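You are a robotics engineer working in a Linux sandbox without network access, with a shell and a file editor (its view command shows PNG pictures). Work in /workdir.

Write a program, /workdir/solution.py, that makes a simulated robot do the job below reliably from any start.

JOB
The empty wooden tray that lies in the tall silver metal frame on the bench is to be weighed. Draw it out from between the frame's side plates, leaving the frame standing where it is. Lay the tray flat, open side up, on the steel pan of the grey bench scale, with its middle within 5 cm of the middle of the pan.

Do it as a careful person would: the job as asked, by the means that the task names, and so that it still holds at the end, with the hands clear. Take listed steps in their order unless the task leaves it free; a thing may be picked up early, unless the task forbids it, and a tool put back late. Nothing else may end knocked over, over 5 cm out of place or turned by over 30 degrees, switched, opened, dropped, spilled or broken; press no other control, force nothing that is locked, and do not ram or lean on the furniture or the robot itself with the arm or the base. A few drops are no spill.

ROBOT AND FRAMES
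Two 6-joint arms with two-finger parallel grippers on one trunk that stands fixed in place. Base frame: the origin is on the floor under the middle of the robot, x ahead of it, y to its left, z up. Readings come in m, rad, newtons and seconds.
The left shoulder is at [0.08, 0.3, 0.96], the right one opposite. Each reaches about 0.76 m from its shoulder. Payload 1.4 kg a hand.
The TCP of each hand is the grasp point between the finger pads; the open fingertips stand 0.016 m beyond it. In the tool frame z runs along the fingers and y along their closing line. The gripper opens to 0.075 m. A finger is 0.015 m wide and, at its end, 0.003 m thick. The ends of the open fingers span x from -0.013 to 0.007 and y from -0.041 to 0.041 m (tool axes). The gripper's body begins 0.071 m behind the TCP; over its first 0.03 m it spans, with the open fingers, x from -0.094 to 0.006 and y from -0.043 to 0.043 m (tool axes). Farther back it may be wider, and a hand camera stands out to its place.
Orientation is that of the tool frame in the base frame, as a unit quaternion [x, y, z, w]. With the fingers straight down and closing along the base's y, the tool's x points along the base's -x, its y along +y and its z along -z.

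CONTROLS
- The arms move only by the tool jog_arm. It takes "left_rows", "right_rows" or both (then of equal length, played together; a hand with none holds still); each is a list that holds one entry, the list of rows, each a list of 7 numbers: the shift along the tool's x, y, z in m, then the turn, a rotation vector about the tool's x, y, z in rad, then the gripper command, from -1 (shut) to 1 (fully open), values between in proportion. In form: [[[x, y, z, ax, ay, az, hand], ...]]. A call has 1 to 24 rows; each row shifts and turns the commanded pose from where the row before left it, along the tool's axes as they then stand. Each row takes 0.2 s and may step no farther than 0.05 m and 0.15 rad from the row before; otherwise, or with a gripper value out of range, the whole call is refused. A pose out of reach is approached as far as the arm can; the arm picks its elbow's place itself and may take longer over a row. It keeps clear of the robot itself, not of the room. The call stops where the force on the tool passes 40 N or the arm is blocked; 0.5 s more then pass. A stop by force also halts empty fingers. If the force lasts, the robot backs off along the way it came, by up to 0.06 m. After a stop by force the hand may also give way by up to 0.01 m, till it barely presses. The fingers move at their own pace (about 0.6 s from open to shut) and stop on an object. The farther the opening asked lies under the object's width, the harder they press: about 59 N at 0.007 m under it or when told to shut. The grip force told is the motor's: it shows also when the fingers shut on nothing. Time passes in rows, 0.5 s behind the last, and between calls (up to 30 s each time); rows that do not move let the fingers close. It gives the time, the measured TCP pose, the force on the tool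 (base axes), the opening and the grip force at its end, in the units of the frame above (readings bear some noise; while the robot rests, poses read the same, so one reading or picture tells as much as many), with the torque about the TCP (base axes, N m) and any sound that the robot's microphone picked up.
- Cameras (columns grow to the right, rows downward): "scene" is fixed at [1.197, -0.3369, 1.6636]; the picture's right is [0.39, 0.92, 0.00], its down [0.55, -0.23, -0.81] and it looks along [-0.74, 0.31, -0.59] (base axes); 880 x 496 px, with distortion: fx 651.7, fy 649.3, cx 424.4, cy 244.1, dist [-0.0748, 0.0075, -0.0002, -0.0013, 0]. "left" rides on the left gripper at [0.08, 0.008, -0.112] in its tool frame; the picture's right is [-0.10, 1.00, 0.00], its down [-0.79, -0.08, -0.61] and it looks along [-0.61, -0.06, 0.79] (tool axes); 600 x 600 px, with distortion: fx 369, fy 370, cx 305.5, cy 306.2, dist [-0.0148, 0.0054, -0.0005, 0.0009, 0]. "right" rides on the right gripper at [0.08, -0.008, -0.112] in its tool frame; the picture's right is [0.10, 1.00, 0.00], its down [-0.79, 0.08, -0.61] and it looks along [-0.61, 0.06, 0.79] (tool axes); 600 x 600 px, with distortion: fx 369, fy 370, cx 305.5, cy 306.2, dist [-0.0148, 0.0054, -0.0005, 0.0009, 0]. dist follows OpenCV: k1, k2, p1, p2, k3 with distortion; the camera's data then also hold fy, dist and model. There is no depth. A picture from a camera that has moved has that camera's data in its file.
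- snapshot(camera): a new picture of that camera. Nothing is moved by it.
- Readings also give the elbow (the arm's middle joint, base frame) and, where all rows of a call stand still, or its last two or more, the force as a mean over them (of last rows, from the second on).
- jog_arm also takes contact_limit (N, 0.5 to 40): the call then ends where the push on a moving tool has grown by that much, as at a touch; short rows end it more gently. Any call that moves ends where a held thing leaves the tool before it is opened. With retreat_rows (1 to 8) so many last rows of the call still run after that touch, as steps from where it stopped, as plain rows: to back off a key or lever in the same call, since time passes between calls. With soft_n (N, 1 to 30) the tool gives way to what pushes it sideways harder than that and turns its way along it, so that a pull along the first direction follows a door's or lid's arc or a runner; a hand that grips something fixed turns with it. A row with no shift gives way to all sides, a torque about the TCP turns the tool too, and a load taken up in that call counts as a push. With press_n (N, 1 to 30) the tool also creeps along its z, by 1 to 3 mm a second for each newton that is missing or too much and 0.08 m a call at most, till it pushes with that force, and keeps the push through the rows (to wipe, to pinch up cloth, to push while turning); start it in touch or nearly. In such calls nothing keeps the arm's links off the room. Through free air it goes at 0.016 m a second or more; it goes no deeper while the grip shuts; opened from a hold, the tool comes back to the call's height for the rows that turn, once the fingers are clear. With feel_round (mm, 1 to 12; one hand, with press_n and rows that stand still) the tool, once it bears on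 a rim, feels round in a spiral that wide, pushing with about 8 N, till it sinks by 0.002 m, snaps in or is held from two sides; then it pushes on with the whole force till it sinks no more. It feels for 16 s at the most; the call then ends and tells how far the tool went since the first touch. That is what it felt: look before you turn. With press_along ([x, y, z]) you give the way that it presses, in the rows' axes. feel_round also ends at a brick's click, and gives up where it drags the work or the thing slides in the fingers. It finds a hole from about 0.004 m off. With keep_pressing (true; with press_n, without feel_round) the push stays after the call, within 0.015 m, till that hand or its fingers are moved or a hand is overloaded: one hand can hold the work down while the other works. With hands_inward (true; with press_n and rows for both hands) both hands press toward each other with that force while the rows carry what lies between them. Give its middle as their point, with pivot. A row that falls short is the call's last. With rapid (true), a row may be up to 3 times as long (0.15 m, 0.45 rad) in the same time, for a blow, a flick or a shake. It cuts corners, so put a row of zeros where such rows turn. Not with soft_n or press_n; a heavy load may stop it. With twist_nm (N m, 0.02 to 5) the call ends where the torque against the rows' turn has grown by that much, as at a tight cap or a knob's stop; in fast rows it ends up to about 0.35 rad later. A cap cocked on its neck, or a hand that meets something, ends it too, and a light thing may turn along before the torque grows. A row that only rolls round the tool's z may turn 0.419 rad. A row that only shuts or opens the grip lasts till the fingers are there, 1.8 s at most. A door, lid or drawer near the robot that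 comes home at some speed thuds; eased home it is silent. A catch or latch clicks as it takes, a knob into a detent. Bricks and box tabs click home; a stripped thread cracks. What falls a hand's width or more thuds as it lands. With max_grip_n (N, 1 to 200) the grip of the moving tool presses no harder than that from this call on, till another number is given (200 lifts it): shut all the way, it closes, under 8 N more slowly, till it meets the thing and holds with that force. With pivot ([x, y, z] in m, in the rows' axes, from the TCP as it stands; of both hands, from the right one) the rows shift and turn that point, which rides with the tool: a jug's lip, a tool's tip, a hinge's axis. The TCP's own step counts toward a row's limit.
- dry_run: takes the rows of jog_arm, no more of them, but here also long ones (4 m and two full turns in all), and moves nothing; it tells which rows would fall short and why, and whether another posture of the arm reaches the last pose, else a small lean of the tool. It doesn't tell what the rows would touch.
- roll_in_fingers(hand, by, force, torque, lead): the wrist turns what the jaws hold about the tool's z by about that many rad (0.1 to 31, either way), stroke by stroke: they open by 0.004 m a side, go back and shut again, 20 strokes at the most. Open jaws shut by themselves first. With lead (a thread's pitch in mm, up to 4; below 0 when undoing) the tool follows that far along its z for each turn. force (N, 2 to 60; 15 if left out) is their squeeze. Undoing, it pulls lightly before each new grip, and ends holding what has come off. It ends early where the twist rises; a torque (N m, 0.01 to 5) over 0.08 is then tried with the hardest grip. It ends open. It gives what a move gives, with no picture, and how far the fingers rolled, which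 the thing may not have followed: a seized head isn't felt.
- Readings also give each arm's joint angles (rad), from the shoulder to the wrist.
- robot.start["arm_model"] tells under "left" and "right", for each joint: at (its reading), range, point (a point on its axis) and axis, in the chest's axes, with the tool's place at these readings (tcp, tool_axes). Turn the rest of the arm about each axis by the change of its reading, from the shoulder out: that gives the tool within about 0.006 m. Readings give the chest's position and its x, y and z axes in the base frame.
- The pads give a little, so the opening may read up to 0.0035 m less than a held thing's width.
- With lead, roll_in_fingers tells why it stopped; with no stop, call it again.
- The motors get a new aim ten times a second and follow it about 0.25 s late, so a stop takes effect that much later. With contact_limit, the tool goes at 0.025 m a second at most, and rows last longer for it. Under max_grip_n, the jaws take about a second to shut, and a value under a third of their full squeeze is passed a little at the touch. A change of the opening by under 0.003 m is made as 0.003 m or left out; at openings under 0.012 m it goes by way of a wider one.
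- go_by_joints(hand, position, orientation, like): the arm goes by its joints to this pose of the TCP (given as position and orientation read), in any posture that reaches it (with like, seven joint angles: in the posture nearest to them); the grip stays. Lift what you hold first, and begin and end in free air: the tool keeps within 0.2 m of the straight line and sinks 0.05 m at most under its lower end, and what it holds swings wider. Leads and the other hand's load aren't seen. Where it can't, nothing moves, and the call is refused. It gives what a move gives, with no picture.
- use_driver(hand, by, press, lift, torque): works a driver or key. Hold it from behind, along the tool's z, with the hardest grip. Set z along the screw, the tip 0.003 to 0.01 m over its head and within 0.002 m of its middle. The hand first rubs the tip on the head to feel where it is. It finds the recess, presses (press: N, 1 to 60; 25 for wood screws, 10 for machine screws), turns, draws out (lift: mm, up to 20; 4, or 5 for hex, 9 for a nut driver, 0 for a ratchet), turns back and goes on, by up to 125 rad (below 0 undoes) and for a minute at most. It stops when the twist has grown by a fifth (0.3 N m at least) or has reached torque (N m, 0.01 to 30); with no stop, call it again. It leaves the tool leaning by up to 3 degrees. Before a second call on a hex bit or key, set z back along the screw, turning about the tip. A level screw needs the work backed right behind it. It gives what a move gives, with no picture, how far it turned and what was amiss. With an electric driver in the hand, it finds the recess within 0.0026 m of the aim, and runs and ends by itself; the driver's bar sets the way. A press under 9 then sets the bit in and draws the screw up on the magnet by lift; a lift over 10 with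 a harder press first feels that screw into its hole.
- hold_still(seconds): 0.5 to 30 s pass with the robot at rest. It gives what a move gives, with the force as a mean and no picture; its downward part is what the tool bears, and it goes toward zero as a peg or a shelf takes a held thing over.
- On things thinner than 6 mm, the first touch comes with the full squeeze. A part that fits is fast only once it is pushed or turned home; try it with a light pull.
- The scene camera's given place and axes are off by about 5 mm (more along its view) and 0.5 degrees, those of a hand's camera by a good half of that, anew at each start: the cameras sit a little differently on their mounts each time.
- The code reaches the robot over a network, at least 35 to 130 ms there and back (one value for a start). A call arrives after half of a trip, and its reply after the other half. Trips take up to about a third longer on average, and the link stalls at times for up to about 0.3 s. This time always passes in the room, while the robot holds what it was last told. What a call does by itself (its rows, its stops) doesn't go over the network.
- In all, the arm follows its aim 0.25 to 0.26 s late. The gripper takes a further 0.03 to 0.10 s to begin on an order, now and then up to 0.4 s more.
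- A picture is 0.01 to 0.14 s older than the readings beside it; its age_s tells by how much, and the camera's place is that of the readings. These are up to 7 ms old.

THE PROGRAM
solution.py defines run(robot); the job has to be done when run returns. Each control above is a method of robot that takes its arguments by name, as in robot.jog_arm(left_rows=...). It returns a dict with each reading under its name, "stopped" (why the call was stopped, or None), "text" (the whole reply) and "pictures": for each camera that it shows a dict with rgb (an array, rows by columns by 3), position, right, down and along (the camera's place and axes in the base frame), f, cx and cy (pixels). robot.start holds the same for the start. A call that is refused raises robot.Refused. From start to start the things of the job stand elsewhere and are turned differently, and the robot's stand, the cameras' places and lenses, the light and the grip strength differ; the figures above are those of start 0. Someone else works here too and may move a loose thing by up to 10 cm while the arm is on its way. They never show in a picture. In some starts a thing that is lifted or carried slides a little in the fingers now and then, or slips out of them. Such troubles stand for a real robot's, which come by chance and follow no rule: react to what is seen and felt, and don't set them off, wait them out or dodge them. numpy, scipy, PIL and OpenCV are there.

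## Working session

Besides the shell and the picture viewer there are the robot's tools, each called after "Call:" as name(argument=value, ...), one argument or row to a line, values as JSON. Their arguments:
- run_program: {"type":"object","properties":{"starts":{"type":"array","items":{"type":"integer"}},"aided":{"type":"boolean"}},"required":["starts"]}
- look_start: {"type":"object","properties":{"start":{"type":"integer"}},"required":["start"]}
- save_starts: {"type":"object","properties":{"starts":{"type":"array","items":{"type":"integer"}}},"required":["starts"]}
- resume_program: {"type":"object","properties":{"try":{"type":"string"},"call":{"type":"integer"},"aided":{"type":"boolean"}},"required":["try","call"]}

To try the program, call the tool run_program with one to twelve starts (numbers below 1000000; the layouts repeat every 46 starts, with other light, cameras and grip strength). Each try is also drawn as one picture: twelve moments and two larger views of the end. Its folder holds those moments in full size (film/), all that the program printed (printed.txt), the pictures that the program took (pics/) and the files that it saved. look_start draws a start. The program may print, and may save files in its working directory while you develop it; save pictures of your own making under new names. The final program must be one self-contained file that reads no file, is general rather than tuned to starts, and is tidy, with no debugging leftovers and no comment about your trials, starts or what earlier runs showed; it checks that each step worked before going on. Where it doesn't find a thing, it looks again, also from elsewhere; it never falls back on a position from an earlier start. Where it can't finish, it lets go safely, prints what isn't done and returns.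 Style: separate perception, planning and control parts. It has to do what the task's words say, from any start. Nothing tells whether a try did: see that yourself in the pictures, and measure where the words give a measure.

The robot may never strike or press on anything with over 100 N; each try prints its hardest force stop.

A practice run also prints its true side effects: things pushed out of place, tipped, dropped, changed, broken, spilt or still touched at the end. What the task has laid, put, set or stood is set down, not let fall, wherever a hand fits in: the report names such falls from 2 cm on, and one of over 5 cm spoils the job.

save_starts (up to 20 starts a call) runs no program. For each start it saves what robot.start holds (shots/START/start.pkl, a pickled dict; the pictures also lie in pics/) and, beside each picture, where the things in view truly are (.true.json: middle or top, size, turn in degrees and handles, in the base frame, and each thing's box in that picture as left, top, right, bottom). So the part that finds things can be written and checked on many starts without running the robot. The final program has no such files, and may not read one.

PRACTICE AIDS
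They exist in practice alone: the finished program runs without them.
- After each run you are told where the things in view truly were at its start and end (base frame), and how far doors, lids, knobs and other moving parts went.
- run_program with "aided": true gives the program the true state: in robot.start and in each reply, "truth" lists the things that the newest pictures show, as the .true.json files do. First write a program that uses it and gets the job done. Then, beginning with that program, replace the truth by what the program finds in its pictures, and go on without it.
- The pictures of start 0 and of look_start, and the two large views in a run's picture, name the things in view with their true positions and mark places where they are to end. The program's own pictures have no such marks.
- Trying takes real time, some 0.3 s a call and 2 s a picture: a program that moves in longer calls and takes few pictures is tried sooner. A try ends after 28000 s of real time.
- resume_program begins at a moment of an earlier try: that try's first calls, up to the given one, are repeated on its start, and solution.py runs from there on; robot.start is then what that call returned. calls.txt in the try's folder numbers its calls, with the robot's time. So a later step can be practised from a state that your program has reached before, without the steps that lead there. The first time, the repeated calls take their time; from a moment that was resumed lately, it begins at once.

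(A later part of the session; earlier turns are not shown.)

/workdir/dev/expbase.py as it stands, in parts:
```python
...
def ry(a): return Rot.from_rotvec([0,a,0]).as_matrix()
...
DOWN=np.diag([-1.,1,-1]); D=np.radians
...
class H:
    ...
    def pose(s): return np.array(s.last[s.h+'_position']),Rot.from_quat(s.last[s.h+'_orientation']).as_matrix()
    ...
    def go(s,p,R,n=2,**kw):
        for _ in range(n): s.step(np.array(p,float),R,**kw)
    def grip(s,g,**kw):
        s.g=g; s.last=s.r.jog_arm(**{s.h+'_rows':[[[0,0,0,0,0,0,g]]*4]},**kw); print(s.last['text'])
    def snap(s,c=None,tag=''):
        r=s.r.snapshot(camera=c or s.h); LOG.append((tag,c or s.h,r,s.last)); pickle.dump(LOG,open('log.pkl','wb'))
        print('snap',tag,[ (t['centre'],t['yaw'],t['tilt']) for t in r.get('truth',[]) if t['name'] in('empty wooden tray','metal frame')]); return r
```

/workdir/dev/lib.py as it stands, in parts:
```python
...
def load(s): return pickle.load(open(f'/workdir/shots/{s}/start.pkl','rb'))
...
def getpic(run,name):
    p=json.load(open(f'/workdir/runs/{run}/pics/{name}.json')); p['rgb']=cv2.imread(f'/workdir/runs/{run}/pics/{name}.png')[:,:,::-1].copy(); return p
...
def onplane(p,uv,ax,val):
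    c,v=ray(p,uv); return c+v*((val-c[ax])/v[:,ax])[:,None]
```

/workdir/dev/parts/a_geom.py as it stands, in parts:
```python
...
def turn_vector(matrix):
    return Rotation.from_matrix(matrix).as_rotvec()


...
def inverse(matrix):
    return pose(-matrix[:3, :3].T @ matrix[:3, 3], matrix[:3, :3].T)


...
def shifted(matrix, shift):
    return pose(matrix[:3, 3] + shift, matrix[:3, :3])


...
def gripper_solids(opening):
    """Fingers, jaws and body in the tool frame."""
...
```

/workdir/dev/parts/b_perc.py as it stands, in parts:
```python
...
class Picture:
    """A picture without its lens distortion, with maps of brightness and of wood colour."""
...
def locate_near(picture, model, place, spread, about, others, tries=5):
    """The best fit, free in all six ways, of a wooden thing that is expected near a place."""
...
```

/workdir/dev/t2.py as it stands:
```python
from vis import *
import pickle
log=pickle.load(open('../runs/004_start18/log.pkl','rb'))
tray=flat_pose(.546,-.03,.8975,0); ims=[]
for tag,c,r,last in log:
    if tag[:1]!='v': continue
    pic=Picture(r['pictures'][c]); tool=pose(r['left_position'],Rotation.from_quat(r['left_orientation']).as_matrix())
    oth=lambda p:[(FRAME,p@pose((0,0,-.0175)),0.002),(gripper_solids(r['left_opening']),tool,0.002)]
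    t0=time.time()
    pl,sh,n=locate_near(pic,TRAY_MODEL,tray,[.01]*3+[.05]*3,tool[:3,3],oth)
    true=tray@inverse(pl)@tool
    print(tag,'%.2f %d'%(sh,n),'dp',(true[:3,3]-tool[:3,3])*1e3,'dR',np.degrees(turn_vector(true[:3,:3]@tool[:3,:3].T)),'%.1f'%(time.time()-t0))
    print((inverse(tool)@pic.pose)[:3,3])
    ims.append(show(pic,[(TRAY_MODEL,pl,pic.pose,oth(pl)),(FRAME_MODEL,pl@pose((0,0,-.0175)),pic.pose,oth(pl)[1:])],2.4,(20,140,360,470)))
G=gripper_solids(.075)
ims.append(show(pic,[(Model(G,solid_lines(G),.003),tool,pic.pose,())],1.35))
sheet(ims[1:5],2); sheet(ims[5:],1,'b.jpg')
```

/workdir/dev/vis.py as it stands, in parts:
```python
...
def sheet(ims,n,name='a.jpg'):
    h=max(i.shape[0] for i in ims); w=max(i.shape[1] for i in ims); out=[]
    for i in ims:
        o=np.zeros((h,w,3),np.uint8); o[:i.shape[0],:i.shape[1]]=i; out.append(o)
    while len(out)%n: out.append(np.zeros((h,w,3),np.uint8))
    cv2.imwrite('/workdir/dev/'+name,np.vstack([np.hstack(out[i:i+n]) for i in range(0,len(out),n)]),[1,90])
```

View /workdir/dev/a.jpg

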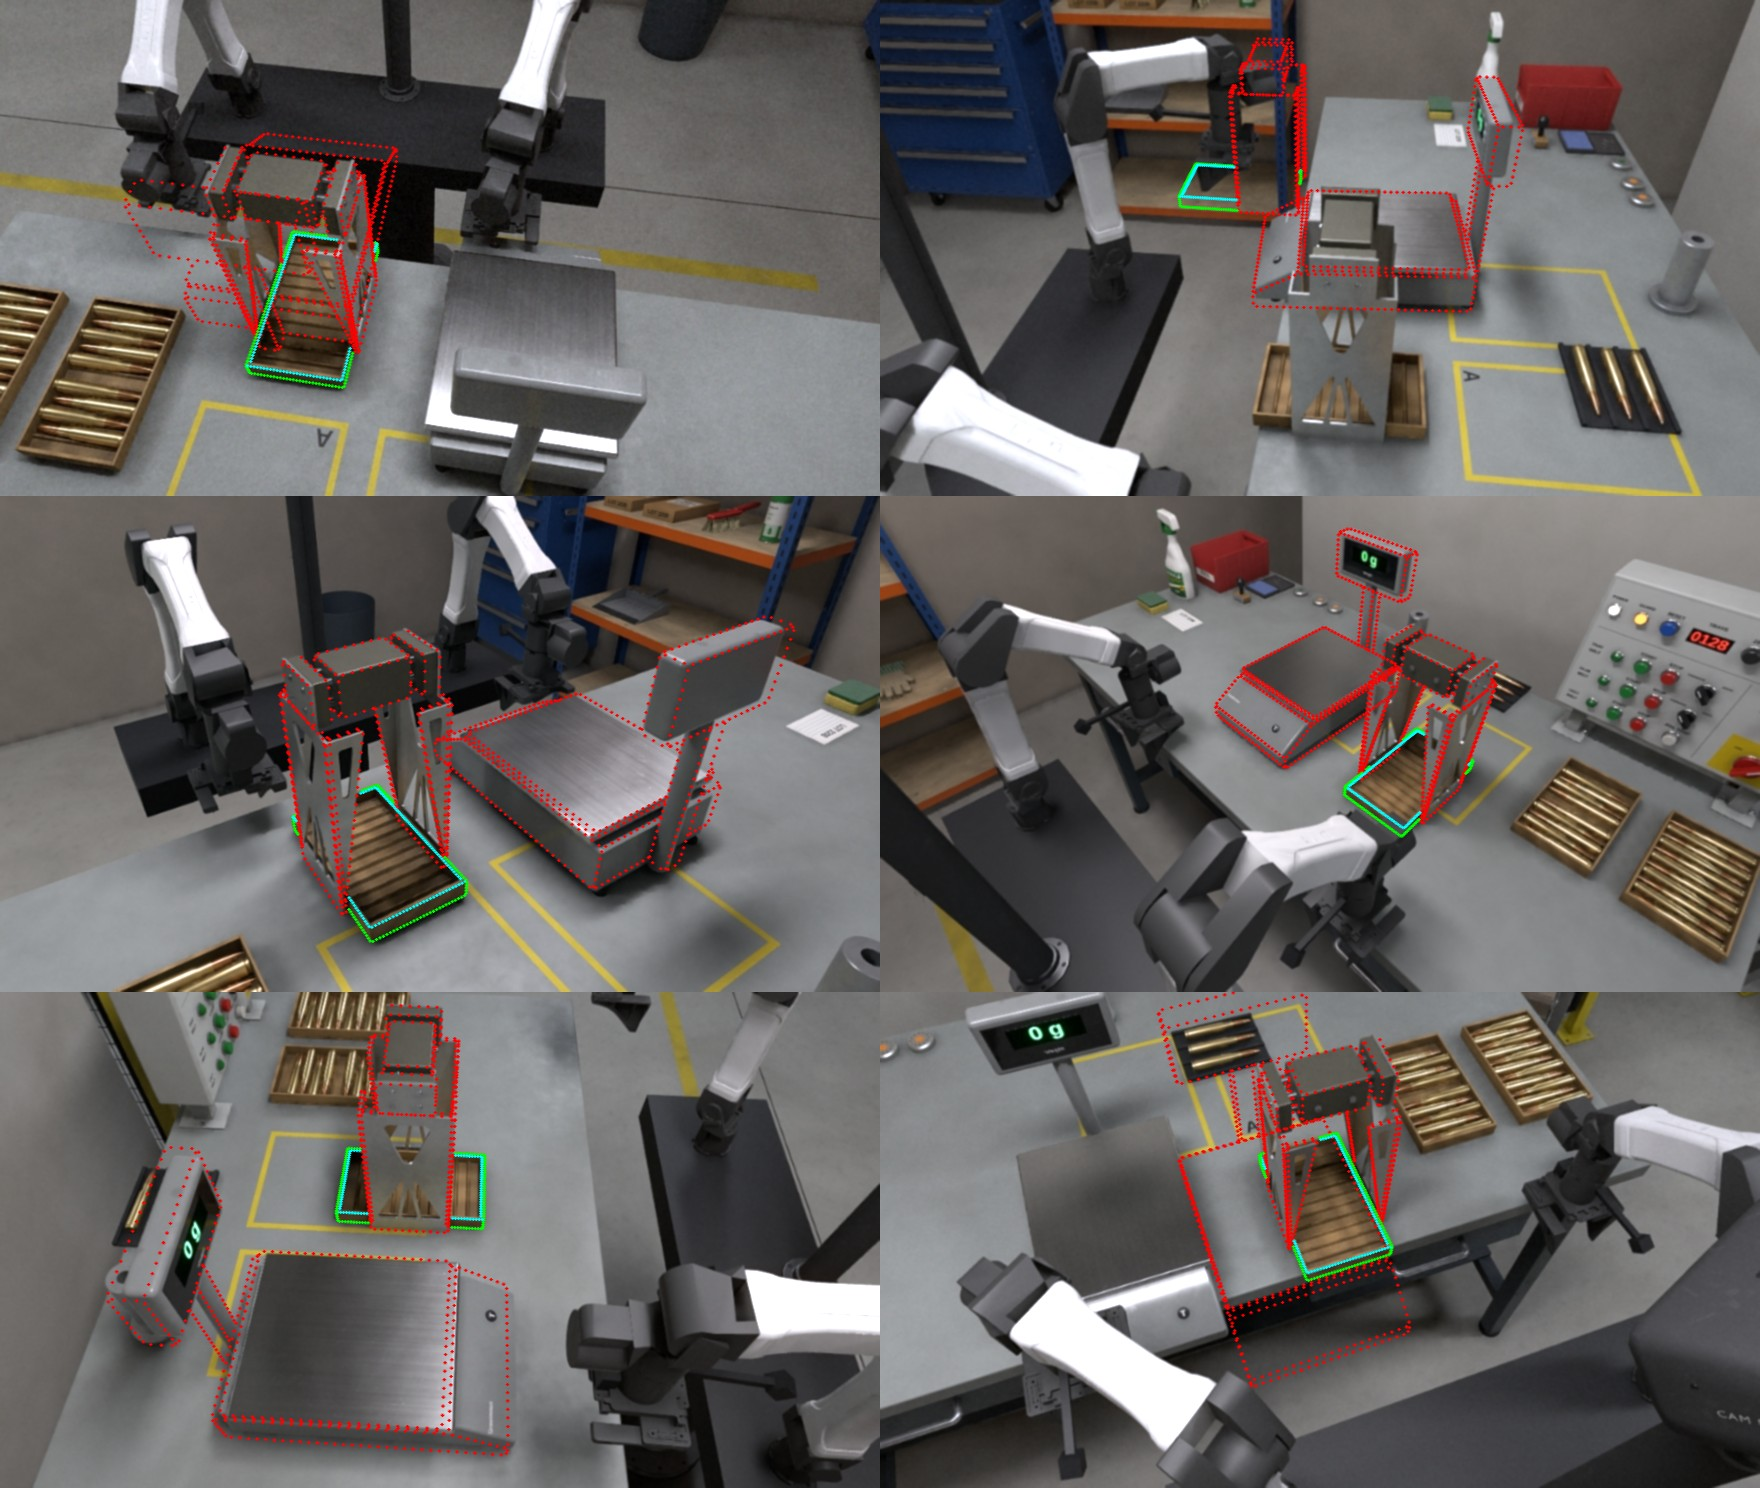

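View /workdir/dev/b.jpg

```text
The path /workdir/dev/b.jpg does not exist. Please provide a valid path.
```

```bash
cd /workdir/dev; sed -i "s/r\['left_/last['left_/g" t2.py; python3 t2.py; python3 -c "
import pickle
log=pickle.load(open('../runs/004_start18/log.pkl','rb')); print(log[1][2].keys(), log[1][2]['text'])"
```

```text
v0 0.90 142 dp [-5.0096  7.6869  2.5892] dR [1.1596 3.2691 0.4188] 0.5
[ 0.0791  0.0078 -0.1114]
v1 0.87 103 dp [-4.216   7.3154  4.1509] dR [0.6939 3.1903 0.1717] 0.4
[ 0.0788  0.0076 -0.1113]
v2 0.89 140 dp [-5.7467  7.7799  0.7223] dR [0.9997 3.4424 0.3789] 0.4
[ 0.0791  0.0076 -0.1111]
v3 0.89 161 dp [-7.2739  5.3993 -3.1513] dR [1.4968 3.2933 0.5505] 0.4
[ 0.0802  0.008  -0.1109]
v4 0.90 157 dp [-6.83    6.8984 -3.9269] dR [ 0.7957  3.3171 -0.3297] 0.5
[ 0.0794  0.0079 -0.111 ]
dict_keys(['stopped', 'text', 'taken', 'truth', 'pictures']) taken
```

View /workdir/dev/b.jpg

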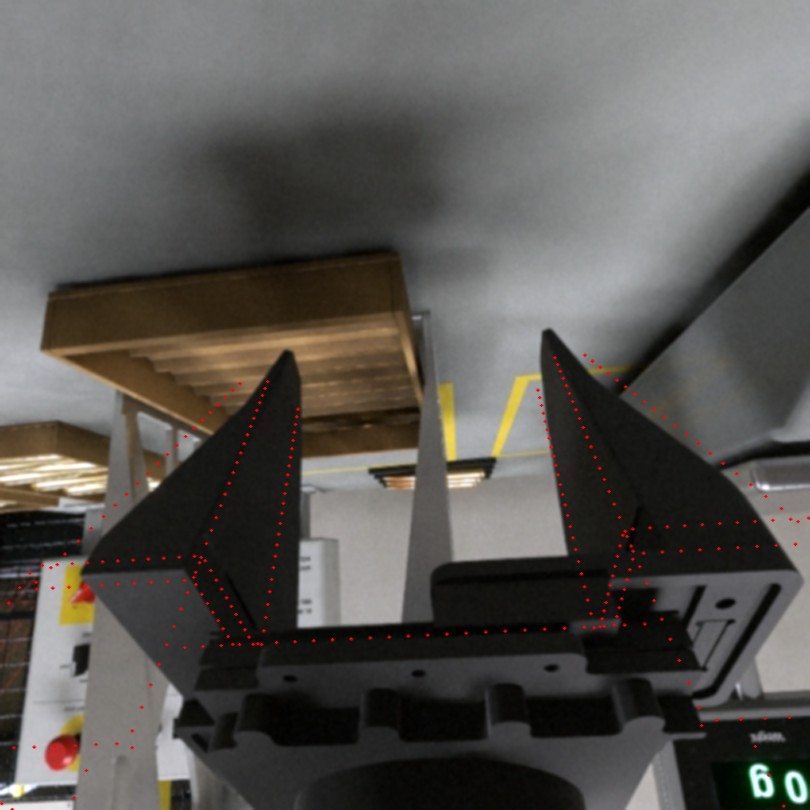

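```bash
cd /workdir; cat > dev/e2.py <<'E'
def tool_of(L): p,R=L.pose(); return pose(p,R)
def look(L,tray_read,frame_rel,spread,tag):
    r=L.snap(tag=tag); pic=Picture(r['pictures'][L.h]); tool=tool_of(L)
    oth=lambda p:[(gripper_solids(L.last[L.h+'_opening']),tool,0.002)]+([(FRAME,p@frame_rel,0.002)] if frame_rel is not None else [])
    pl,sh,n=locate_near(pic,TRAY_MODEL,tray_read,spread,tool[:3,3],oth)
    rel=inverse(pl)@tool
    print('  fit',round(sh,2),n,'tcp in tray',rel[:3,3]*1e3,'rot',np.degrees(turn_vector(rel[:3,:3]@DOWN.T)))
    return pl
def run(robot):
    T=robot.start['truth']; T=T['things'] if isinstance(T,dict) else T
    tr=np.array([t for t in T if t['name']=='empty wooden tray'][0]['centre'])+[0,0,.0005]
    pan=tr+[.06,.33,.0875]
    L=H(robot,'left'); tray=pose(tr); fr=pose((0,0,-.0175))
    G=pose((-0.098,0.0705,0.0135),ry(-D(45))@DOWN)
    L.go([0.26,0.28,1.05],ry(-D(20))@DOWN,1)
    L.g=-0.1
    goal=tray@shifted(G,(-.07,0,.08)); L.go(goal[:3,3],goal[:3,:3],2)
    pl=look(L,tray,fr,[.01]*3+[.05]*3,'far')
    for off in ((-.02,0,.035),(0,0,0.0)):
        tool=tool_of(L); true=tray@inverse(pl)@tool
        dp=true[:3,3]-tool[:3,3]; dR=true[:3,:3]@tool[:3,:3].T; print('  dp',dp*1e3,np.degrees(turn_vector(dR)))
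        goal=tray@shifted(G,off); L.go(goal[:3,3]-dp,dR.T@goal[:3,:3],2,lin=0.015)
        tool=tool_of(L); exp=tool@inverse(pose(tool[:3,3]+dp,dR@tool[:3,:3]))@tray
        pl=look(L,exp,fr,[.004]*3+[.02]*3,'near')
    L.grip(-1); pl=look(L,pl,fr,[.004]*3+[.02]*3,'closed'); L.snap('scene')
    held=inverse(tool_of(L))@pl
    p,R=L.pose()
    for k in range(1,5):
        L.go(p+[-.053*k,0,.002],R,1,lin=0.012)
        look(L,tool_of(L)@held,None,[.003]*3+[.03]*3,f'pull{k}')
    L.snap('scene')
    L.go(p+[-.212,0,.14],R,1,lin=0.02); look(L,tool_of(L)@held,None,[.003]*3+[.05]*3,'up'); L.snap('scene')
    print(robot.hold_still(seconds=2)['text'])
    goal=pose(pan+[0,0,.0135])@G; gp=goal[:3,3]-dp
    L.go([p[0]-.212,gp[1],gp[2]+.05],R,1,lin=0.025)
    L.go(gp+[0,0,.05],R,1,lin=0.025); look(L,tool_of(L)@held,None,[.003]*3+[.05]*3,'over'); L.snap('scene')
    for dz in (.02,.01,0,-.007,-.014):
        L.go(gp+[0,0,dz],R,1,lin=0.01); look(L,tool_of(L)@held,None,[.003]*3+[.05]*3,f'down{dz}')
    L.grip(-.1)
    L.go(gp+[-.03,0,.06],R,1,lin=0.02); L.snap(); L.snap('scene')
E
cat dev/parts/*.py dev/expbase.py dev/e2.py > solution.py
```

```text
(no output)
```

Call:
run_program(
  starts=[18],
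  aided=true,
)

```text
start 18: the program ran to its end; ended at 62 s after 44 calls; force stops 3, the hardest at 46 N; side effects: frame cell tipped; empty tray tipped; frame cell was pushed out of place; frame cell is still touched; empty tray is still touched; frame cell was to be left alone; picture: runs/005_start18/film.png
truly, at the start (base frame, m): empty wooden tray middle [0.546, -0.03, 0.897], turned -90.0 degrees; bench scale pan top [0.606, 0.3, 0.985], turned -90.0 degrees; bench scale tare button middle [0.412, 0.24, 0.944], slid to -0.0 (shut 0.0, open 0.002); bench scale middle [0.586, 0.3, 1.06], turned -90.0 degrees; brass cartridge middle [0.608, -0.51, 0.893], turned 3.0 degrees; metal frame middle [0.546, -0.03, 1.045], turned -90.0 degrees; brass cartridge middle [0.63, -0.51, 0.893], turned 3.0 degrees; brass cartridge middle [0.608, -0.31, 0.893], turned 3.0 degrees; right bench drawer middle [0.449, -0.2, 0.752], slid to 0.0 (shut 0.0, open 0.36); brass cartridge middle [0.651, -0.51, 0.893], turned 3.0 degrees
truly, at the end (base frame, m): empty wooden tray middle [0.351, 0.37, 1.059], turned 3.0 degrees; bench scale pan top [0.606, 0.3, 0.985], turned -90.0 degrees; metal frame middle [0.288, 0.405, 1.028], turned 150.0 degrees; bench scale tare button middle [0.413, 0.24, 0.944], slid to -0.0 (shut 0.0, open 0.002); bench scale middle [0.586, 0.3, 1.06], turned -90.0 degrees; brass cartridge middle [0.608, -0.51, 0.893], turned 3.0 degrees; brass cartridge middle [0.63, -0.51, 0.893], turned 3.0 degrees; brass cartridge middle [0.608, -0.31, 0.893], turned 3.0 degrees; right bench drawer middle [0.449, -0.2, 0.752], slid to 0.0 (shut 0.0, open 0.36); brass cartridge middle [0.651, -0.51, 0.893], turned 3.0 degrees
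truly, parts that move: bench scale tare button slides from 0 (shut) to 2 (open) mm: -0 at the start, -0 to -0 on the way, -0 at the end; right bench drawer slides from 0 (shut) to 360 (open) mm: 0 at the start, 0 to 0 on the way, 0 at the end
9.7303 14.2286] F [-2.3, 0.0, 4.7] M [-0.19, -0.88, 0.14] open 0.0048 []
snap down0 [([0.342, 0.285, 1.063], -72.0, 25), ([0.349, 0.386, 1.023], 79.0, 118)]
  fit 0.51 75 tcp in tray [-95.8945  69.8944  15.4897] rot [  3.9423 -50.2439   2.7064]
STOP stopped in row 17 (left hand): the arm was blocked (hand on something outside); the commanded pose is now the measured one
t 51.9 err mm [-261.4328  -26.6796   17.0963] deg [-7.4395 50.1761 12.4039] F [-5.7, 3.2, 4.0] M [0.07, -2.8, 0.23] open 0.006 []
snap down-0.007 [([0.35, 0.293, 1.067], -75.0, 26), ([0.355, 0.389, 1.023], 75.0, 118)]
  fit 0.47 66 tcp in tray [-95.8292  70.1614  14.1548] rot [  5.0466 -49.8352   3.7884]
STOP stopped in row 17 (left hand): the force on the tool passed its limit at 46 N (the readings are from after the stop); the commanded pose is now the measured one
t 56.4 err mm [-260.4328  -26.6796   24.3963] deg [-7.8101 50.0524 12.3641] F [-6.5, 0.8, 3.6] M [0.41, -2.19, 0.08] open 0.006 []
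snap down-0.014 [([0.35, 0.293, 1.067], -75.0, 26), ([0.355, 0.389, 1.023], 76.0, 118)]
  fit 0.5 71 tcp in tray [-95.8138  70.1942  14.6813] rot [  5.1673 -49.9421   3.7877]
time: 58.7
left_position: [0.2539, 0.3374, 1.0282]
left_orientation: [-0.126, 0.992, -0.016, -0.015]
left_force: [-5.2, 0.5, 3.5]
left_mean force: [-5.73, -0.11, 2.53]
left_moment: [0.31, -1.33, -0.04]
left_opening: 0.034
left_gripper_force: 0.0
left_joint angles: [-0.222, -0.072, 0.0, 1.71, 1.538, 1.541, 0.03]
left_elbow: [0.061, 0.3001, 1.2229]
right_position: [0.2369, -0.4627, 1.0342]
right_orientation: [0.003, 1.0, -0.004, 0.0]
right_force: [0.3, -0.1, -0.8]
right_mean force: [-0.04, 0.04, -0.25]
right_moment: [0.01, 0.01, -0.02]
right_opening: 0.075
right_gripper_force: 0.1
right_joint angles: [-0.632, 0.024, 0.0, 1.585, 1.529, 1.576, -0.627]
right_elbow: [0.0809, -0.3157, 1.224]
left joints allow a turn about the tool's z of: [1.571, -1.571]
the left forearm leant on something, up to 9 N
chest position: [-0.0002, -0.0001, 0.9599]
chest axes: [[1.0, 0.0, 0.0004], [0.0, 1.0, 0.0001], [-0.0004, -0.0001, 1.0]]
stops so far: 7, the hardest at 46 N
STOP stopped in row 12 (left hand): the arm was blocked; the commanded pose is now the measured one
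t 61.6 err mm [-201.2328  -14.8796  -29.3037] deg [-4.1656 44.1044  9.8543] F [0.7, 2.6, 5.7] M [0.1, 0.08, -0.01] open 0.0334 []
snap  [([0.366, 0.375, 1.07], -28.0, 47), ([0.303, 0.41, 1.029], 132.0, 142)]
snap  [([0.353, 0.371, 1.058], -1.0, 54), ([0.29, 0.407, 1.028], 146.0, 146)]
```

```bash
cd /workdir; grep -v '^right_\|^chest\|elbow' runs/005_start18/printed.txt | head -62
```

```text
t 1.2 err mm [ 0.9  0.8 -0.1] deg [-0.2257  0.661  -0.0398] F [1.9, 1.2, 2.1] M [-0.06, 0.09, -0.05] open 0.075 []
t 3.8 err mm [-0.4  3.2 -0.7] deg [ 0.6607 -0.0282 -0.0983] F [-2.7, 5.6, -2.6] M [-0.03, 0.07, -0.1] open 0.0342 []
t 4.7 err mm [ 1.  -0.6  1.5] deg [-0.1059 -0.2838 -0.0438] F [-2.0, 3.2, -1.8] M [0.06, 0.03, -0.02] open 0.0342 []
snap far [([0.546, -0.03, 0.897], -90.0, 0), ([0.546, -0.03, 1.045], -90.0, 0)]
  fit 0.8 169 tcp in tray [-173.2426   77.1056   90.6281] rot [  1.059  -42.1079  -0.3856]
  dp [-6.2426  7.2056 -4.3719] [1.2077 3.1741 0.0918]
t 7.0 err mm [-2.1426 -3.3944  4.0281] deg [-0.321  -0.4904  0.4529] F [-2.2, 0.5, 1.2] M [0.05, 0.06, 0.04] open 0.0342 []
t 7.8 err mm [ 0.5574 -1.3944  2.9281] deg [-0.2955 -0.3453 -0.1652] F [0.7, -1.5, 1.5] M [0.07, -0.01, 0.03] open 0.0342 []
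snap near [([0.546, -0.03, 0.897], -90.0, 0), ([0.546, -0.03, 1.045], -90.0, 0)]
  fit 0.91 173 tcp in tray [-117.0328   68.5204   49.6963] rot [ -1.2548 -45.3398  -0.721 ]
  dp [-5.8328  6.6204 -6.1037] [ 0.6807  3.1628 -0.8856]
t 9.7 err mm [-2.1328 -0.2796 -1.4037] deg [ 0.015   0.2602 -0.1714] F [-4.2, 2.3, 1.3] M [0.03, 0.05, 0.03] open 0.0342 []
t 10.5 err mm [ 0.4672  0.9204 -1.2037] deg [ 0.0626  0.1086 -0.2748] F [-3.8, 2.5, 1.3] M [0.05, 0.04, 0.09] open 0.0342 []
snap near [([0.547, -0.03, 0.897], -90.0, 0), ([0.546, -0.03, 1.045], -90.0, 0)]
  fit 0.89 148 tcp in tray [-98.4959  71.3179  11.6982] rot [  0.0621 -44.8612   0.3958]
time: 12.8
left_position: [0.4554, 0.0337, 0.9159]
left_orientation: [-0.008, 0.913, -0.002, 0.408]
left_force: [-2.9, 2.2, 0.2]
left_mean force: [-3.65, 3.04, 0.85]
left_moment: [0.09, 0.04, 0.08]
left_opening: 0.0126
left_gripper_force: 54.1
left_joint angles: [0.724, 0.379, 0.0, 1.792, 0.274, 2.089, 0.548]
left joints allow a turn about the tool's z of: [2.618, -1.396]
snap closed [([0.547, -0.03, 0.897], -91.0, 0), ([0.546, -0.03, 1.045], -90.0, 0)]
  fit 0.99 149 tcp in tray [-97.2564  69.0171  11.7799] rot [  0.2956 -45.0364   0.7993]
snap  [([0.547, -0.03, 0.897], -91.0, 0), ([0.546, -0.03, 1.045], -90.0, 0)]
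t 15.2 err mm [14.   3.8 -1.7] deg [-0.4162 -1.1682  2.0779] F [11.6, -4.0, 1.3] M [0.43, 1.33, 0.27] open 0.0126 []
snap pull1 [([0.513, -0.018, 0.899], -88.0, 1), ([0.51, -0.019, 1.046], -87.0, 1)]
  fit 0.96 149 tcp in tray [-97.5394  69.3315  11.9187] rot [  0.3866 -45.2758   0.8743]
t 17.7 err mm [ 1.5  4.4 -1.6] deg [-0.3533  0.2605  1.3471] F [9.4, -0.3, -1.8] M [-0.01, 0.96, 0.33] open 0.0126 []
snap pull2 [([0.447, -0.017, 0.897], -88.0, 0), ([0.448, -0.017, 1.045], -87.0, 0)]
  fit 0.92 144 tcp in tray [-97.3208  69.4847  11.8816] rot [  0.6864 -44.9182   0.5177]
t 19.9 err mm [-4.3  0.4 -1.8] deg [-0.7128  0.357   0.1831] F [6.8, -2.8, -2.0] M [-0.29, 0.57, 0.31] open 0.0126 []
snap pull3 [([0.388, -0.021, 0.897], -89.0, 0), ([0.389, -0.022, 1.045], -88.0, 0)]
  fit 0.91 139 tcp in tray [-99.5004  69.3672  12.2402] rot [  0.9034 -44.9271   0.482 ]
t 22.2 err mm [-3.  -1.3 -1.7] deg [-0.2303  1.4863 -0.3569] F [7.4, 1.2, -4.8] M [-0.28, 0.97, 0.33] open 0.0125 []
snap pull4 [([0.339, -0.022, 0.898], -89.0, 0), ([0.34, -0.023, 1.045], -87.0, 0)]
  fit 0.88 140 tcp in tray [-100.0379   70.7061   13.124 ] rot [  1.2766 -43.9276  -0.9574]
snap  [([0.339, -0.022, 0.898], -89.0, 0), ([0.34, -0.023, 1.045], -87.0, 0)]
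t 25.1 err mm [-34.4  39.6 -45.3] deg [19.553  11.0386 -8.3334] F [0.8, 5.2, -18.3] M [1.77, 0.87, -0.03] open 0.0129 []
snap up [([0.284, 0.014, 0.947], -100.0, 26), ([0.31, -0.038, 1.077], -100.0, 28)]
  fit 0.91 158 tcp in tray [-98.8378  73.4376  11.0533] rot [ -2.0472 -45.4227  -0.3116]
snap  [([0.284, 0.014, 0.947], -100.0, 26), ([0.31, -0.038, 1.077], -100.0, 28)]
time: 28.5
left_position: [0.209, 0.0729, 1.011]
left_orientation: [0.128, 0.933, 0.123, 0.313]
left_force: [0.5, 3.7, -17.4]
left_mean force: [0.95, 3.86, -17.69]
left_moment: [1.87, 0.78, 0.02]
left_opening: 0.013
left_gripper_force: 54.1
left_joint angles: [1.278, 0.009, 0.0, 1.745, 1.34, 2.257, 0.988]
STOP stopped in row 12 (left hand): the arm was blocked (hand on something outside); the commanded pose is now the measured one
t 31.8 err mm [ -81.6    -128.9796  -93.7037] deg [-37.3209  18.2205   8.6606] F [-2.7, -1.5, -0.9] M [0.03, -1.66, 0.46] open 0.0029 []
STOP stopped in row 7 (left hand): the force on the tool passed its limit at 41 N (the readings are from after the stop); the commanded pose is now the measured one
t 33.7 err mm [-334.1328  -90.3796  -79.1037] deg [-26.4646  32.8702  20.9758] F [-4.0, 0.5, 0.2] M [-0.26, -0.53, 0.39] open 0.0037 []
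snap over [([0.274, 0.247, 0.991], -57.0, 20), ([0.302, 0.343, 1.004], 125.0, 118)]
  fit 0.33 51 tcp in tray [-95.3274  66.6701  18.0376] rot [  3.0003 -48.7883   4.7939]
snap  [([0.273, 0.247, 0.989], -57.0, 20), ([0.301, 0.342, 1.002], 125.0, 118)]
STOP stopped in row 13 (left hand): the force on the tool passed its limit at 40 N (the readings are from after the stop); the commanded pose is now the measured one
```

View /workdir/runs/005_start18/film.png

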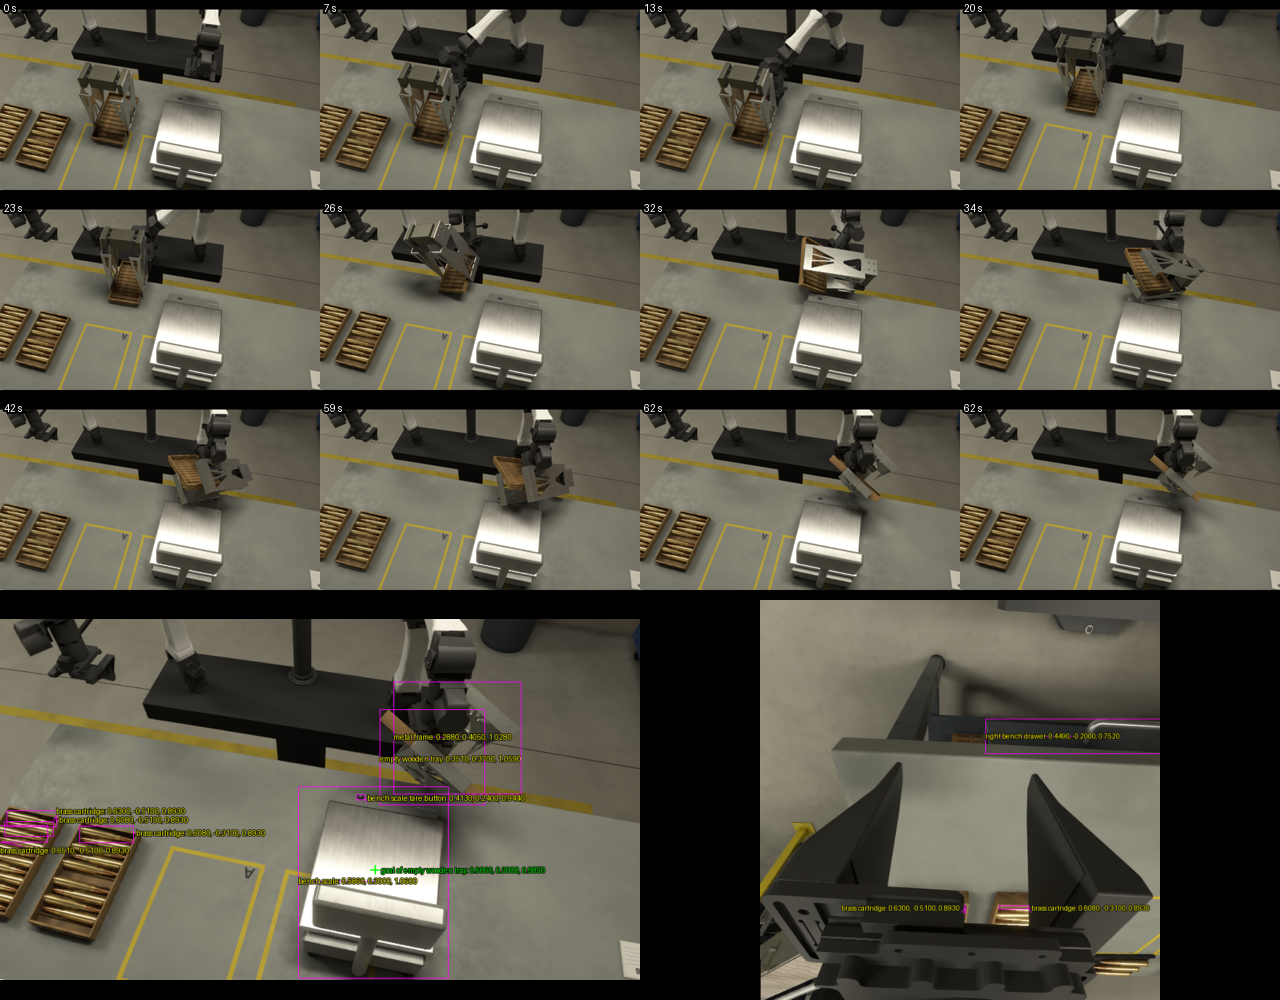

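```bash
cd /workdir; ls runs/005_start18/pics/*.png | tr '\n' ' '; cd dev; python3 - <<'E'
from vis import *
import pickle
log=pickle.load(open('../runs/005_start18/log.pkl','rb'))
ims=[]
for i,(tag,c,r,last) in enumerate(log):
    if c=='left' and tag in('near','closed','pull2','over','down0'):
        im=r['pictures'][c]['rgb'][150:500,120:470,::-1]
        im=cv2.resize((255*(im/255.)**0.55).astype(np.uint8),None,fx=1.75,fy=1.75,interpolation=cv2.INTER_CUBIC); cv2.putText(im,tag,(5,20),0,.7,(0,255,255)); ims.append(im)
sheet(ims,3)
E
```

```text
runs/005_start18/pics/000_left.png runs/005_start18/pics/000_right.png runs/005_start18/pics/000_scene.png runs/005_start18/pics/004_left.png runs/005_start18/pics/008_left.png runs/005_start18/pics/011_left.png runs/005_start18/pics/014_left.png runs/005_start18/pics/015_scene.png runs/005_start18/pics/017_left.png runs/005_start18/pics/019_left.png runs/005_start18/pics/022_left.png runs/005_start18/pics/024_left.png runs/005_start18/pics/025_scene.png runs/005_start18/pics/027_left.png runs/005_start18/pics/028_scene.png runs/005_start18/pics/033_left.png runs/005_start18/pics/034_scene.png runs/005_start18/pics/036_left.png runs/005_start18/pics/039_left.png runs/005_start18/pics/041_left.png runs/005_start18/pics/044_left.png runs/005_start18/pics/046_left.png runs/005_start18/pics/050_left.png runs/005_start18/pics/051_scene.png 
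```

View /workdir/dev/a.jpg

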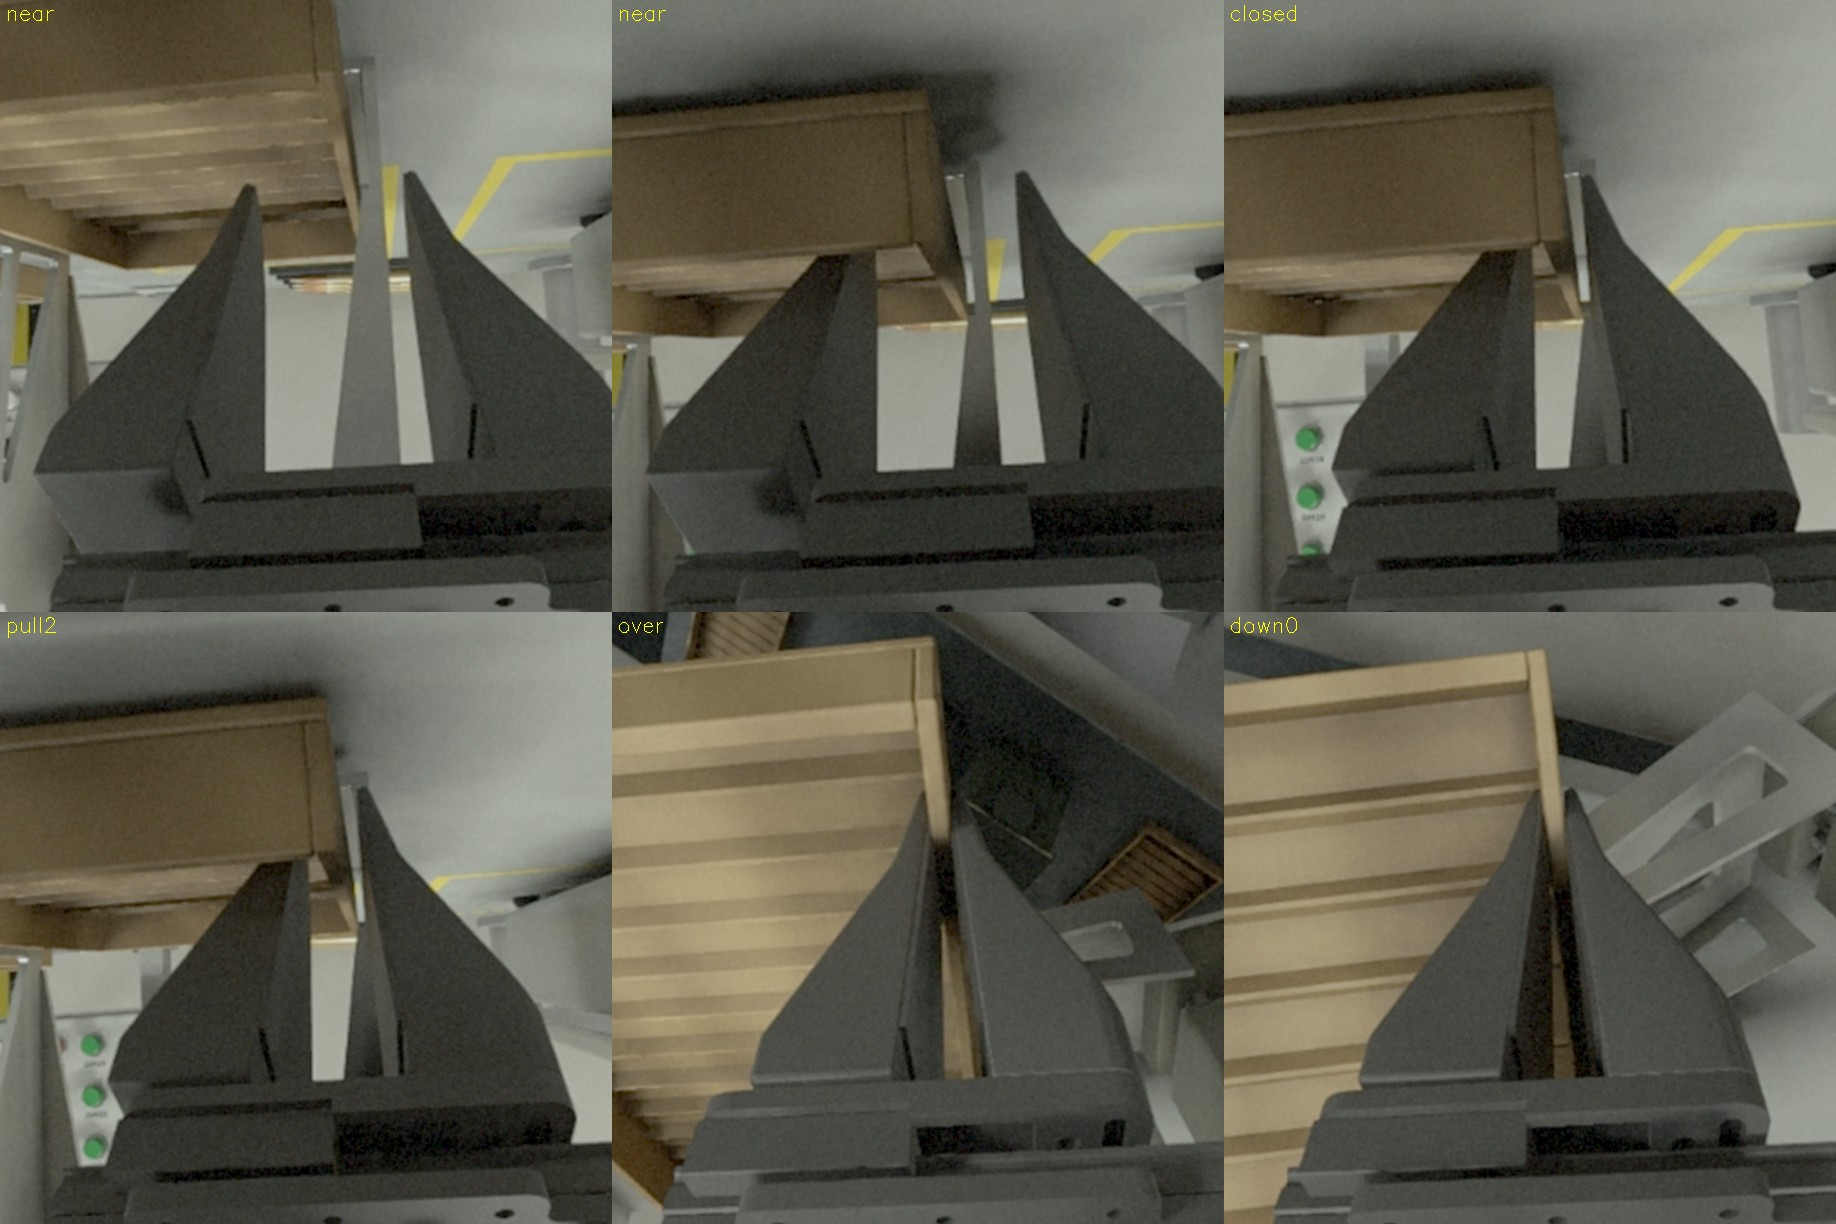

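```bash
cd /workdir/dev; python3 - <<'E'
from vis import *
p=L.getpic('004_start18','022_left')
im=p['rgb'][220:560,130:470,::-1]
im=cv2.resize((255*(im/255.)**0.45).astype(np.uint8),None,fx=3,fy=3,interpolation=cv2.INTER_CUBIC)
s=L.load(4)['pictures']['scene']['rgb'][90:230,290:400,::-1]
s=cv2.resize((255*(s/255.)**0.5).astype(np.uint8),None,fx=7,fy=7,interpolation=cv2.INTER_CUBIC)
sheet([im,s],2)
E
```

```text
(no output)
```

View /workdir/dev/a.jpg

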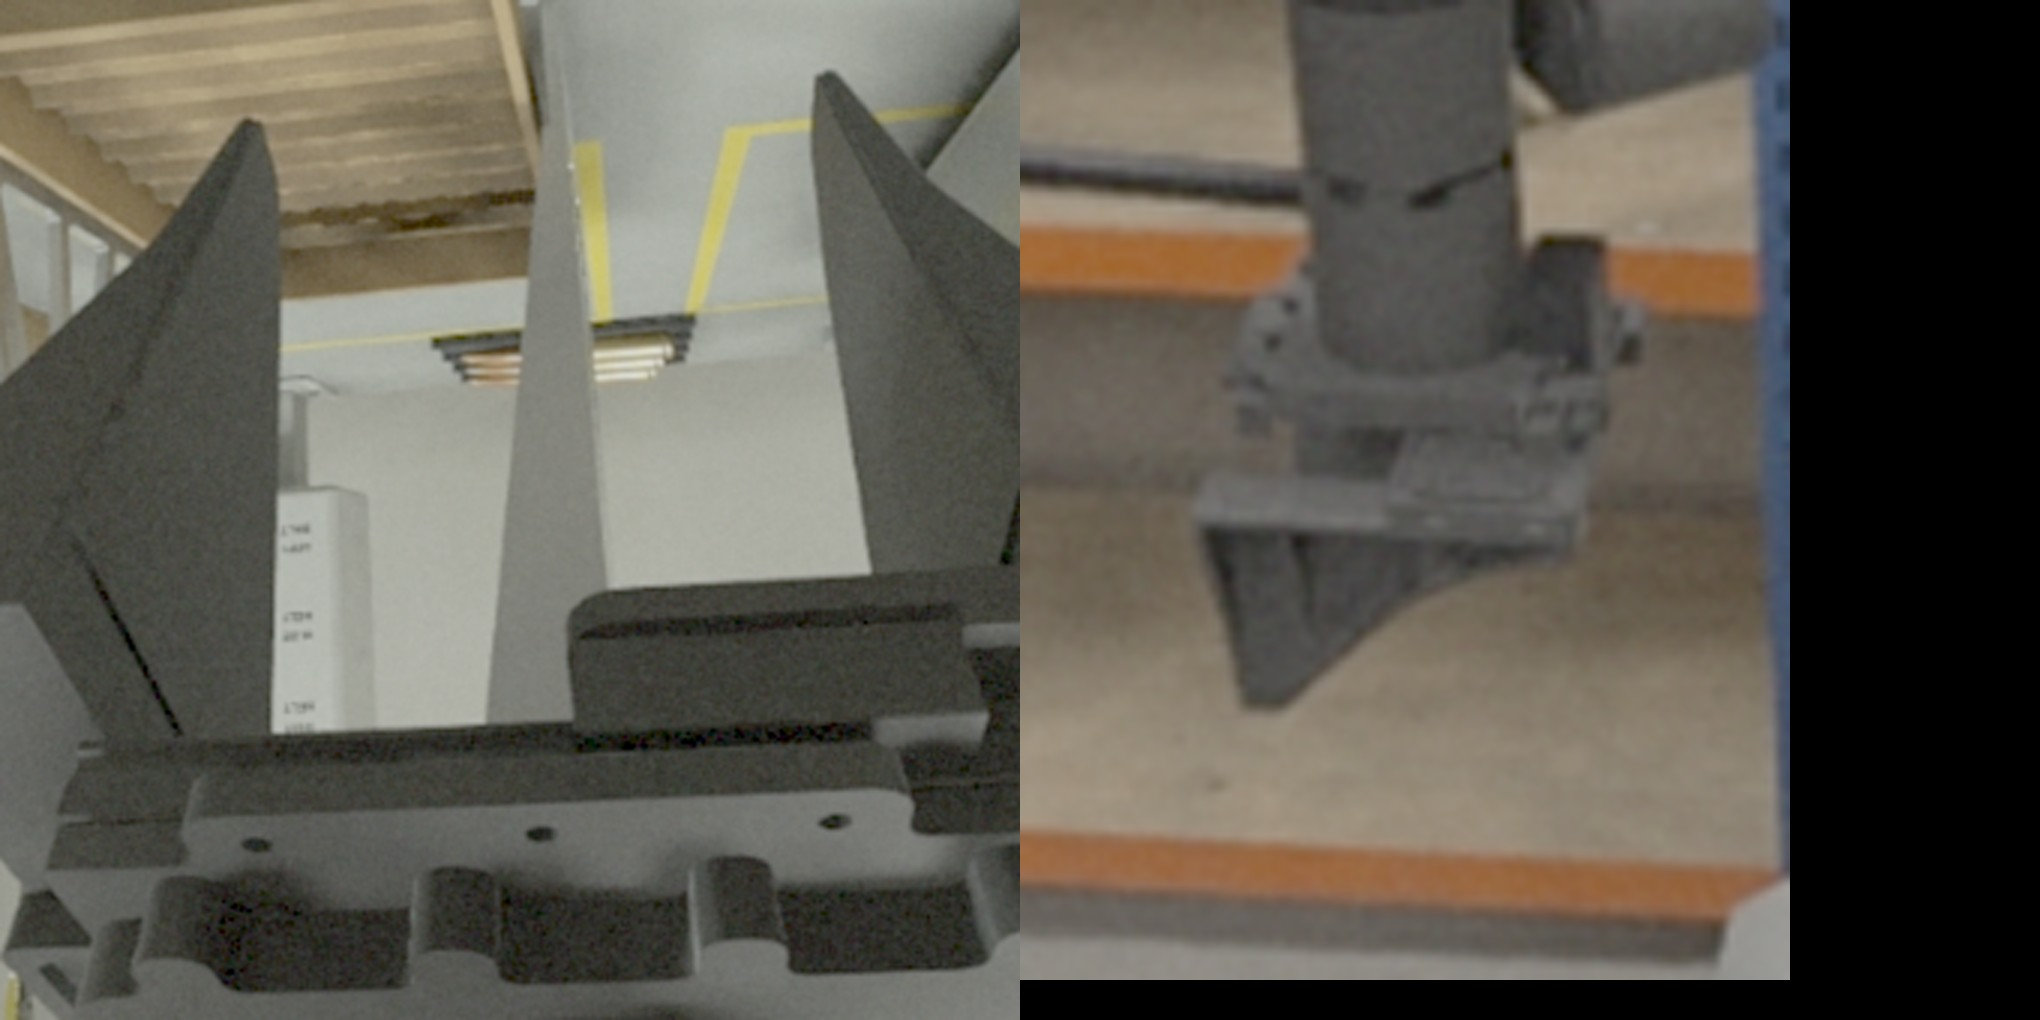

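```bash
cd /workdir/dev; python3 - <<'E'
from vis import *
p=L.getpic('004_start18','022_left')
r=np.array([-0.1,1,0]);d=np.array([-.79,-.08,-.61]);a=np.array([-.61,-.06,.79])
st=L.load(18); tool=pose(st['left_position'],Rotation.from_quat(st['left_orientation']).as_matrix())
C=inverse(tool)@Picture(st['pictures']['left']).pose; print(C)
p.update(position=C[:3,3],right=C[:3,0],down=C[:3,1],along=C[:3,2])
U=lambda X:(np.array(X)+.5)/3-.5+[130,220]
print(L.onplane(p,U([(258,122),(265,135),(278,190),(280,300),(277,500),(272,733),(118,410),(65,510),(175,730)]),1,-.0375)*1e3)
print(L.onplane(p,U([(818,76),(812,110),(812,150),(825,280),(845,420),(872,572),(965,345)]),1,.0375)*1e3)
print('other',L.onplane(p,U([(245,118),(150,245),(0,385)]),0,0.008)*1e3)
E
```

```text
[[-0.0968 -0.7888 -0.6069  0.0789]
 [ 0.9953 -0.0775 -0.058   0.0077]
 [-0.0013 -0.6097  0.7926 -0.1116]
 [ 0.      0.      0.      1.    ]]
[[  3.512  -37.5     23.3082]
 [  0.5198 -37.5     24.7331]
 [ -8.2693 -37.5     23.6888]
 [-18.9586 -37.5     11.235 ]
 [-34.8308 -37.5    -12.2451]
 [-50.5741 -37.5    -36.9511]
 [  8.8903 -37.5    -38.2859]
 [ 10.6227 -37.5    -51.5697]
 [-21.7219 -37.5    -52.7487]]
[[  9.7427  37.5     11.5099]
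 [  3.7708  37.5     13.4447]
 [ -1.3788  37.5     11.9663]
 [-13.7561  37.5      0.1783]
 [-24.1434  37.5    -14.7198]
 [-32.2436  37.5    -31.4101]
 [ 15.1464  37.5    -44.3162]]
other [[  8.     -36.8496  16.6586]
 [  8.     -42.2801 -10.7948]
 [  8.     -51.5423 -32.6417]]
```

```bash
cd /workdir; sed -i 's/G=pose((-0.098,0.0705,0.0135),ry(-D(45))@DOWN)/G=pose((-0.104,0.0705,0.0135),ry(-D(49))@DOWN)/; s/    held=inverse(tool_of(L))@pl/    held=inverse(tool_of(L))@pl\n    if L.last["left_opening"]>0.008: return/' dev/e2.py; sed -i 's/; print(s.last\[.text.\])/; print("grip",s.last[s.h+"_opening"],s.last[s.h+"_gripper_force"])/' dev/expbase.py; sed -i "s/print(robot.hold_still(seconds=2)\['text'\])/print(robot.hold_still(seconds=2)['left_mean force'])/" dev/e2.py; cat dev/parts/*.py dev/expbase.py dev/e2.py > solution.py
```

```text
(no output)
```

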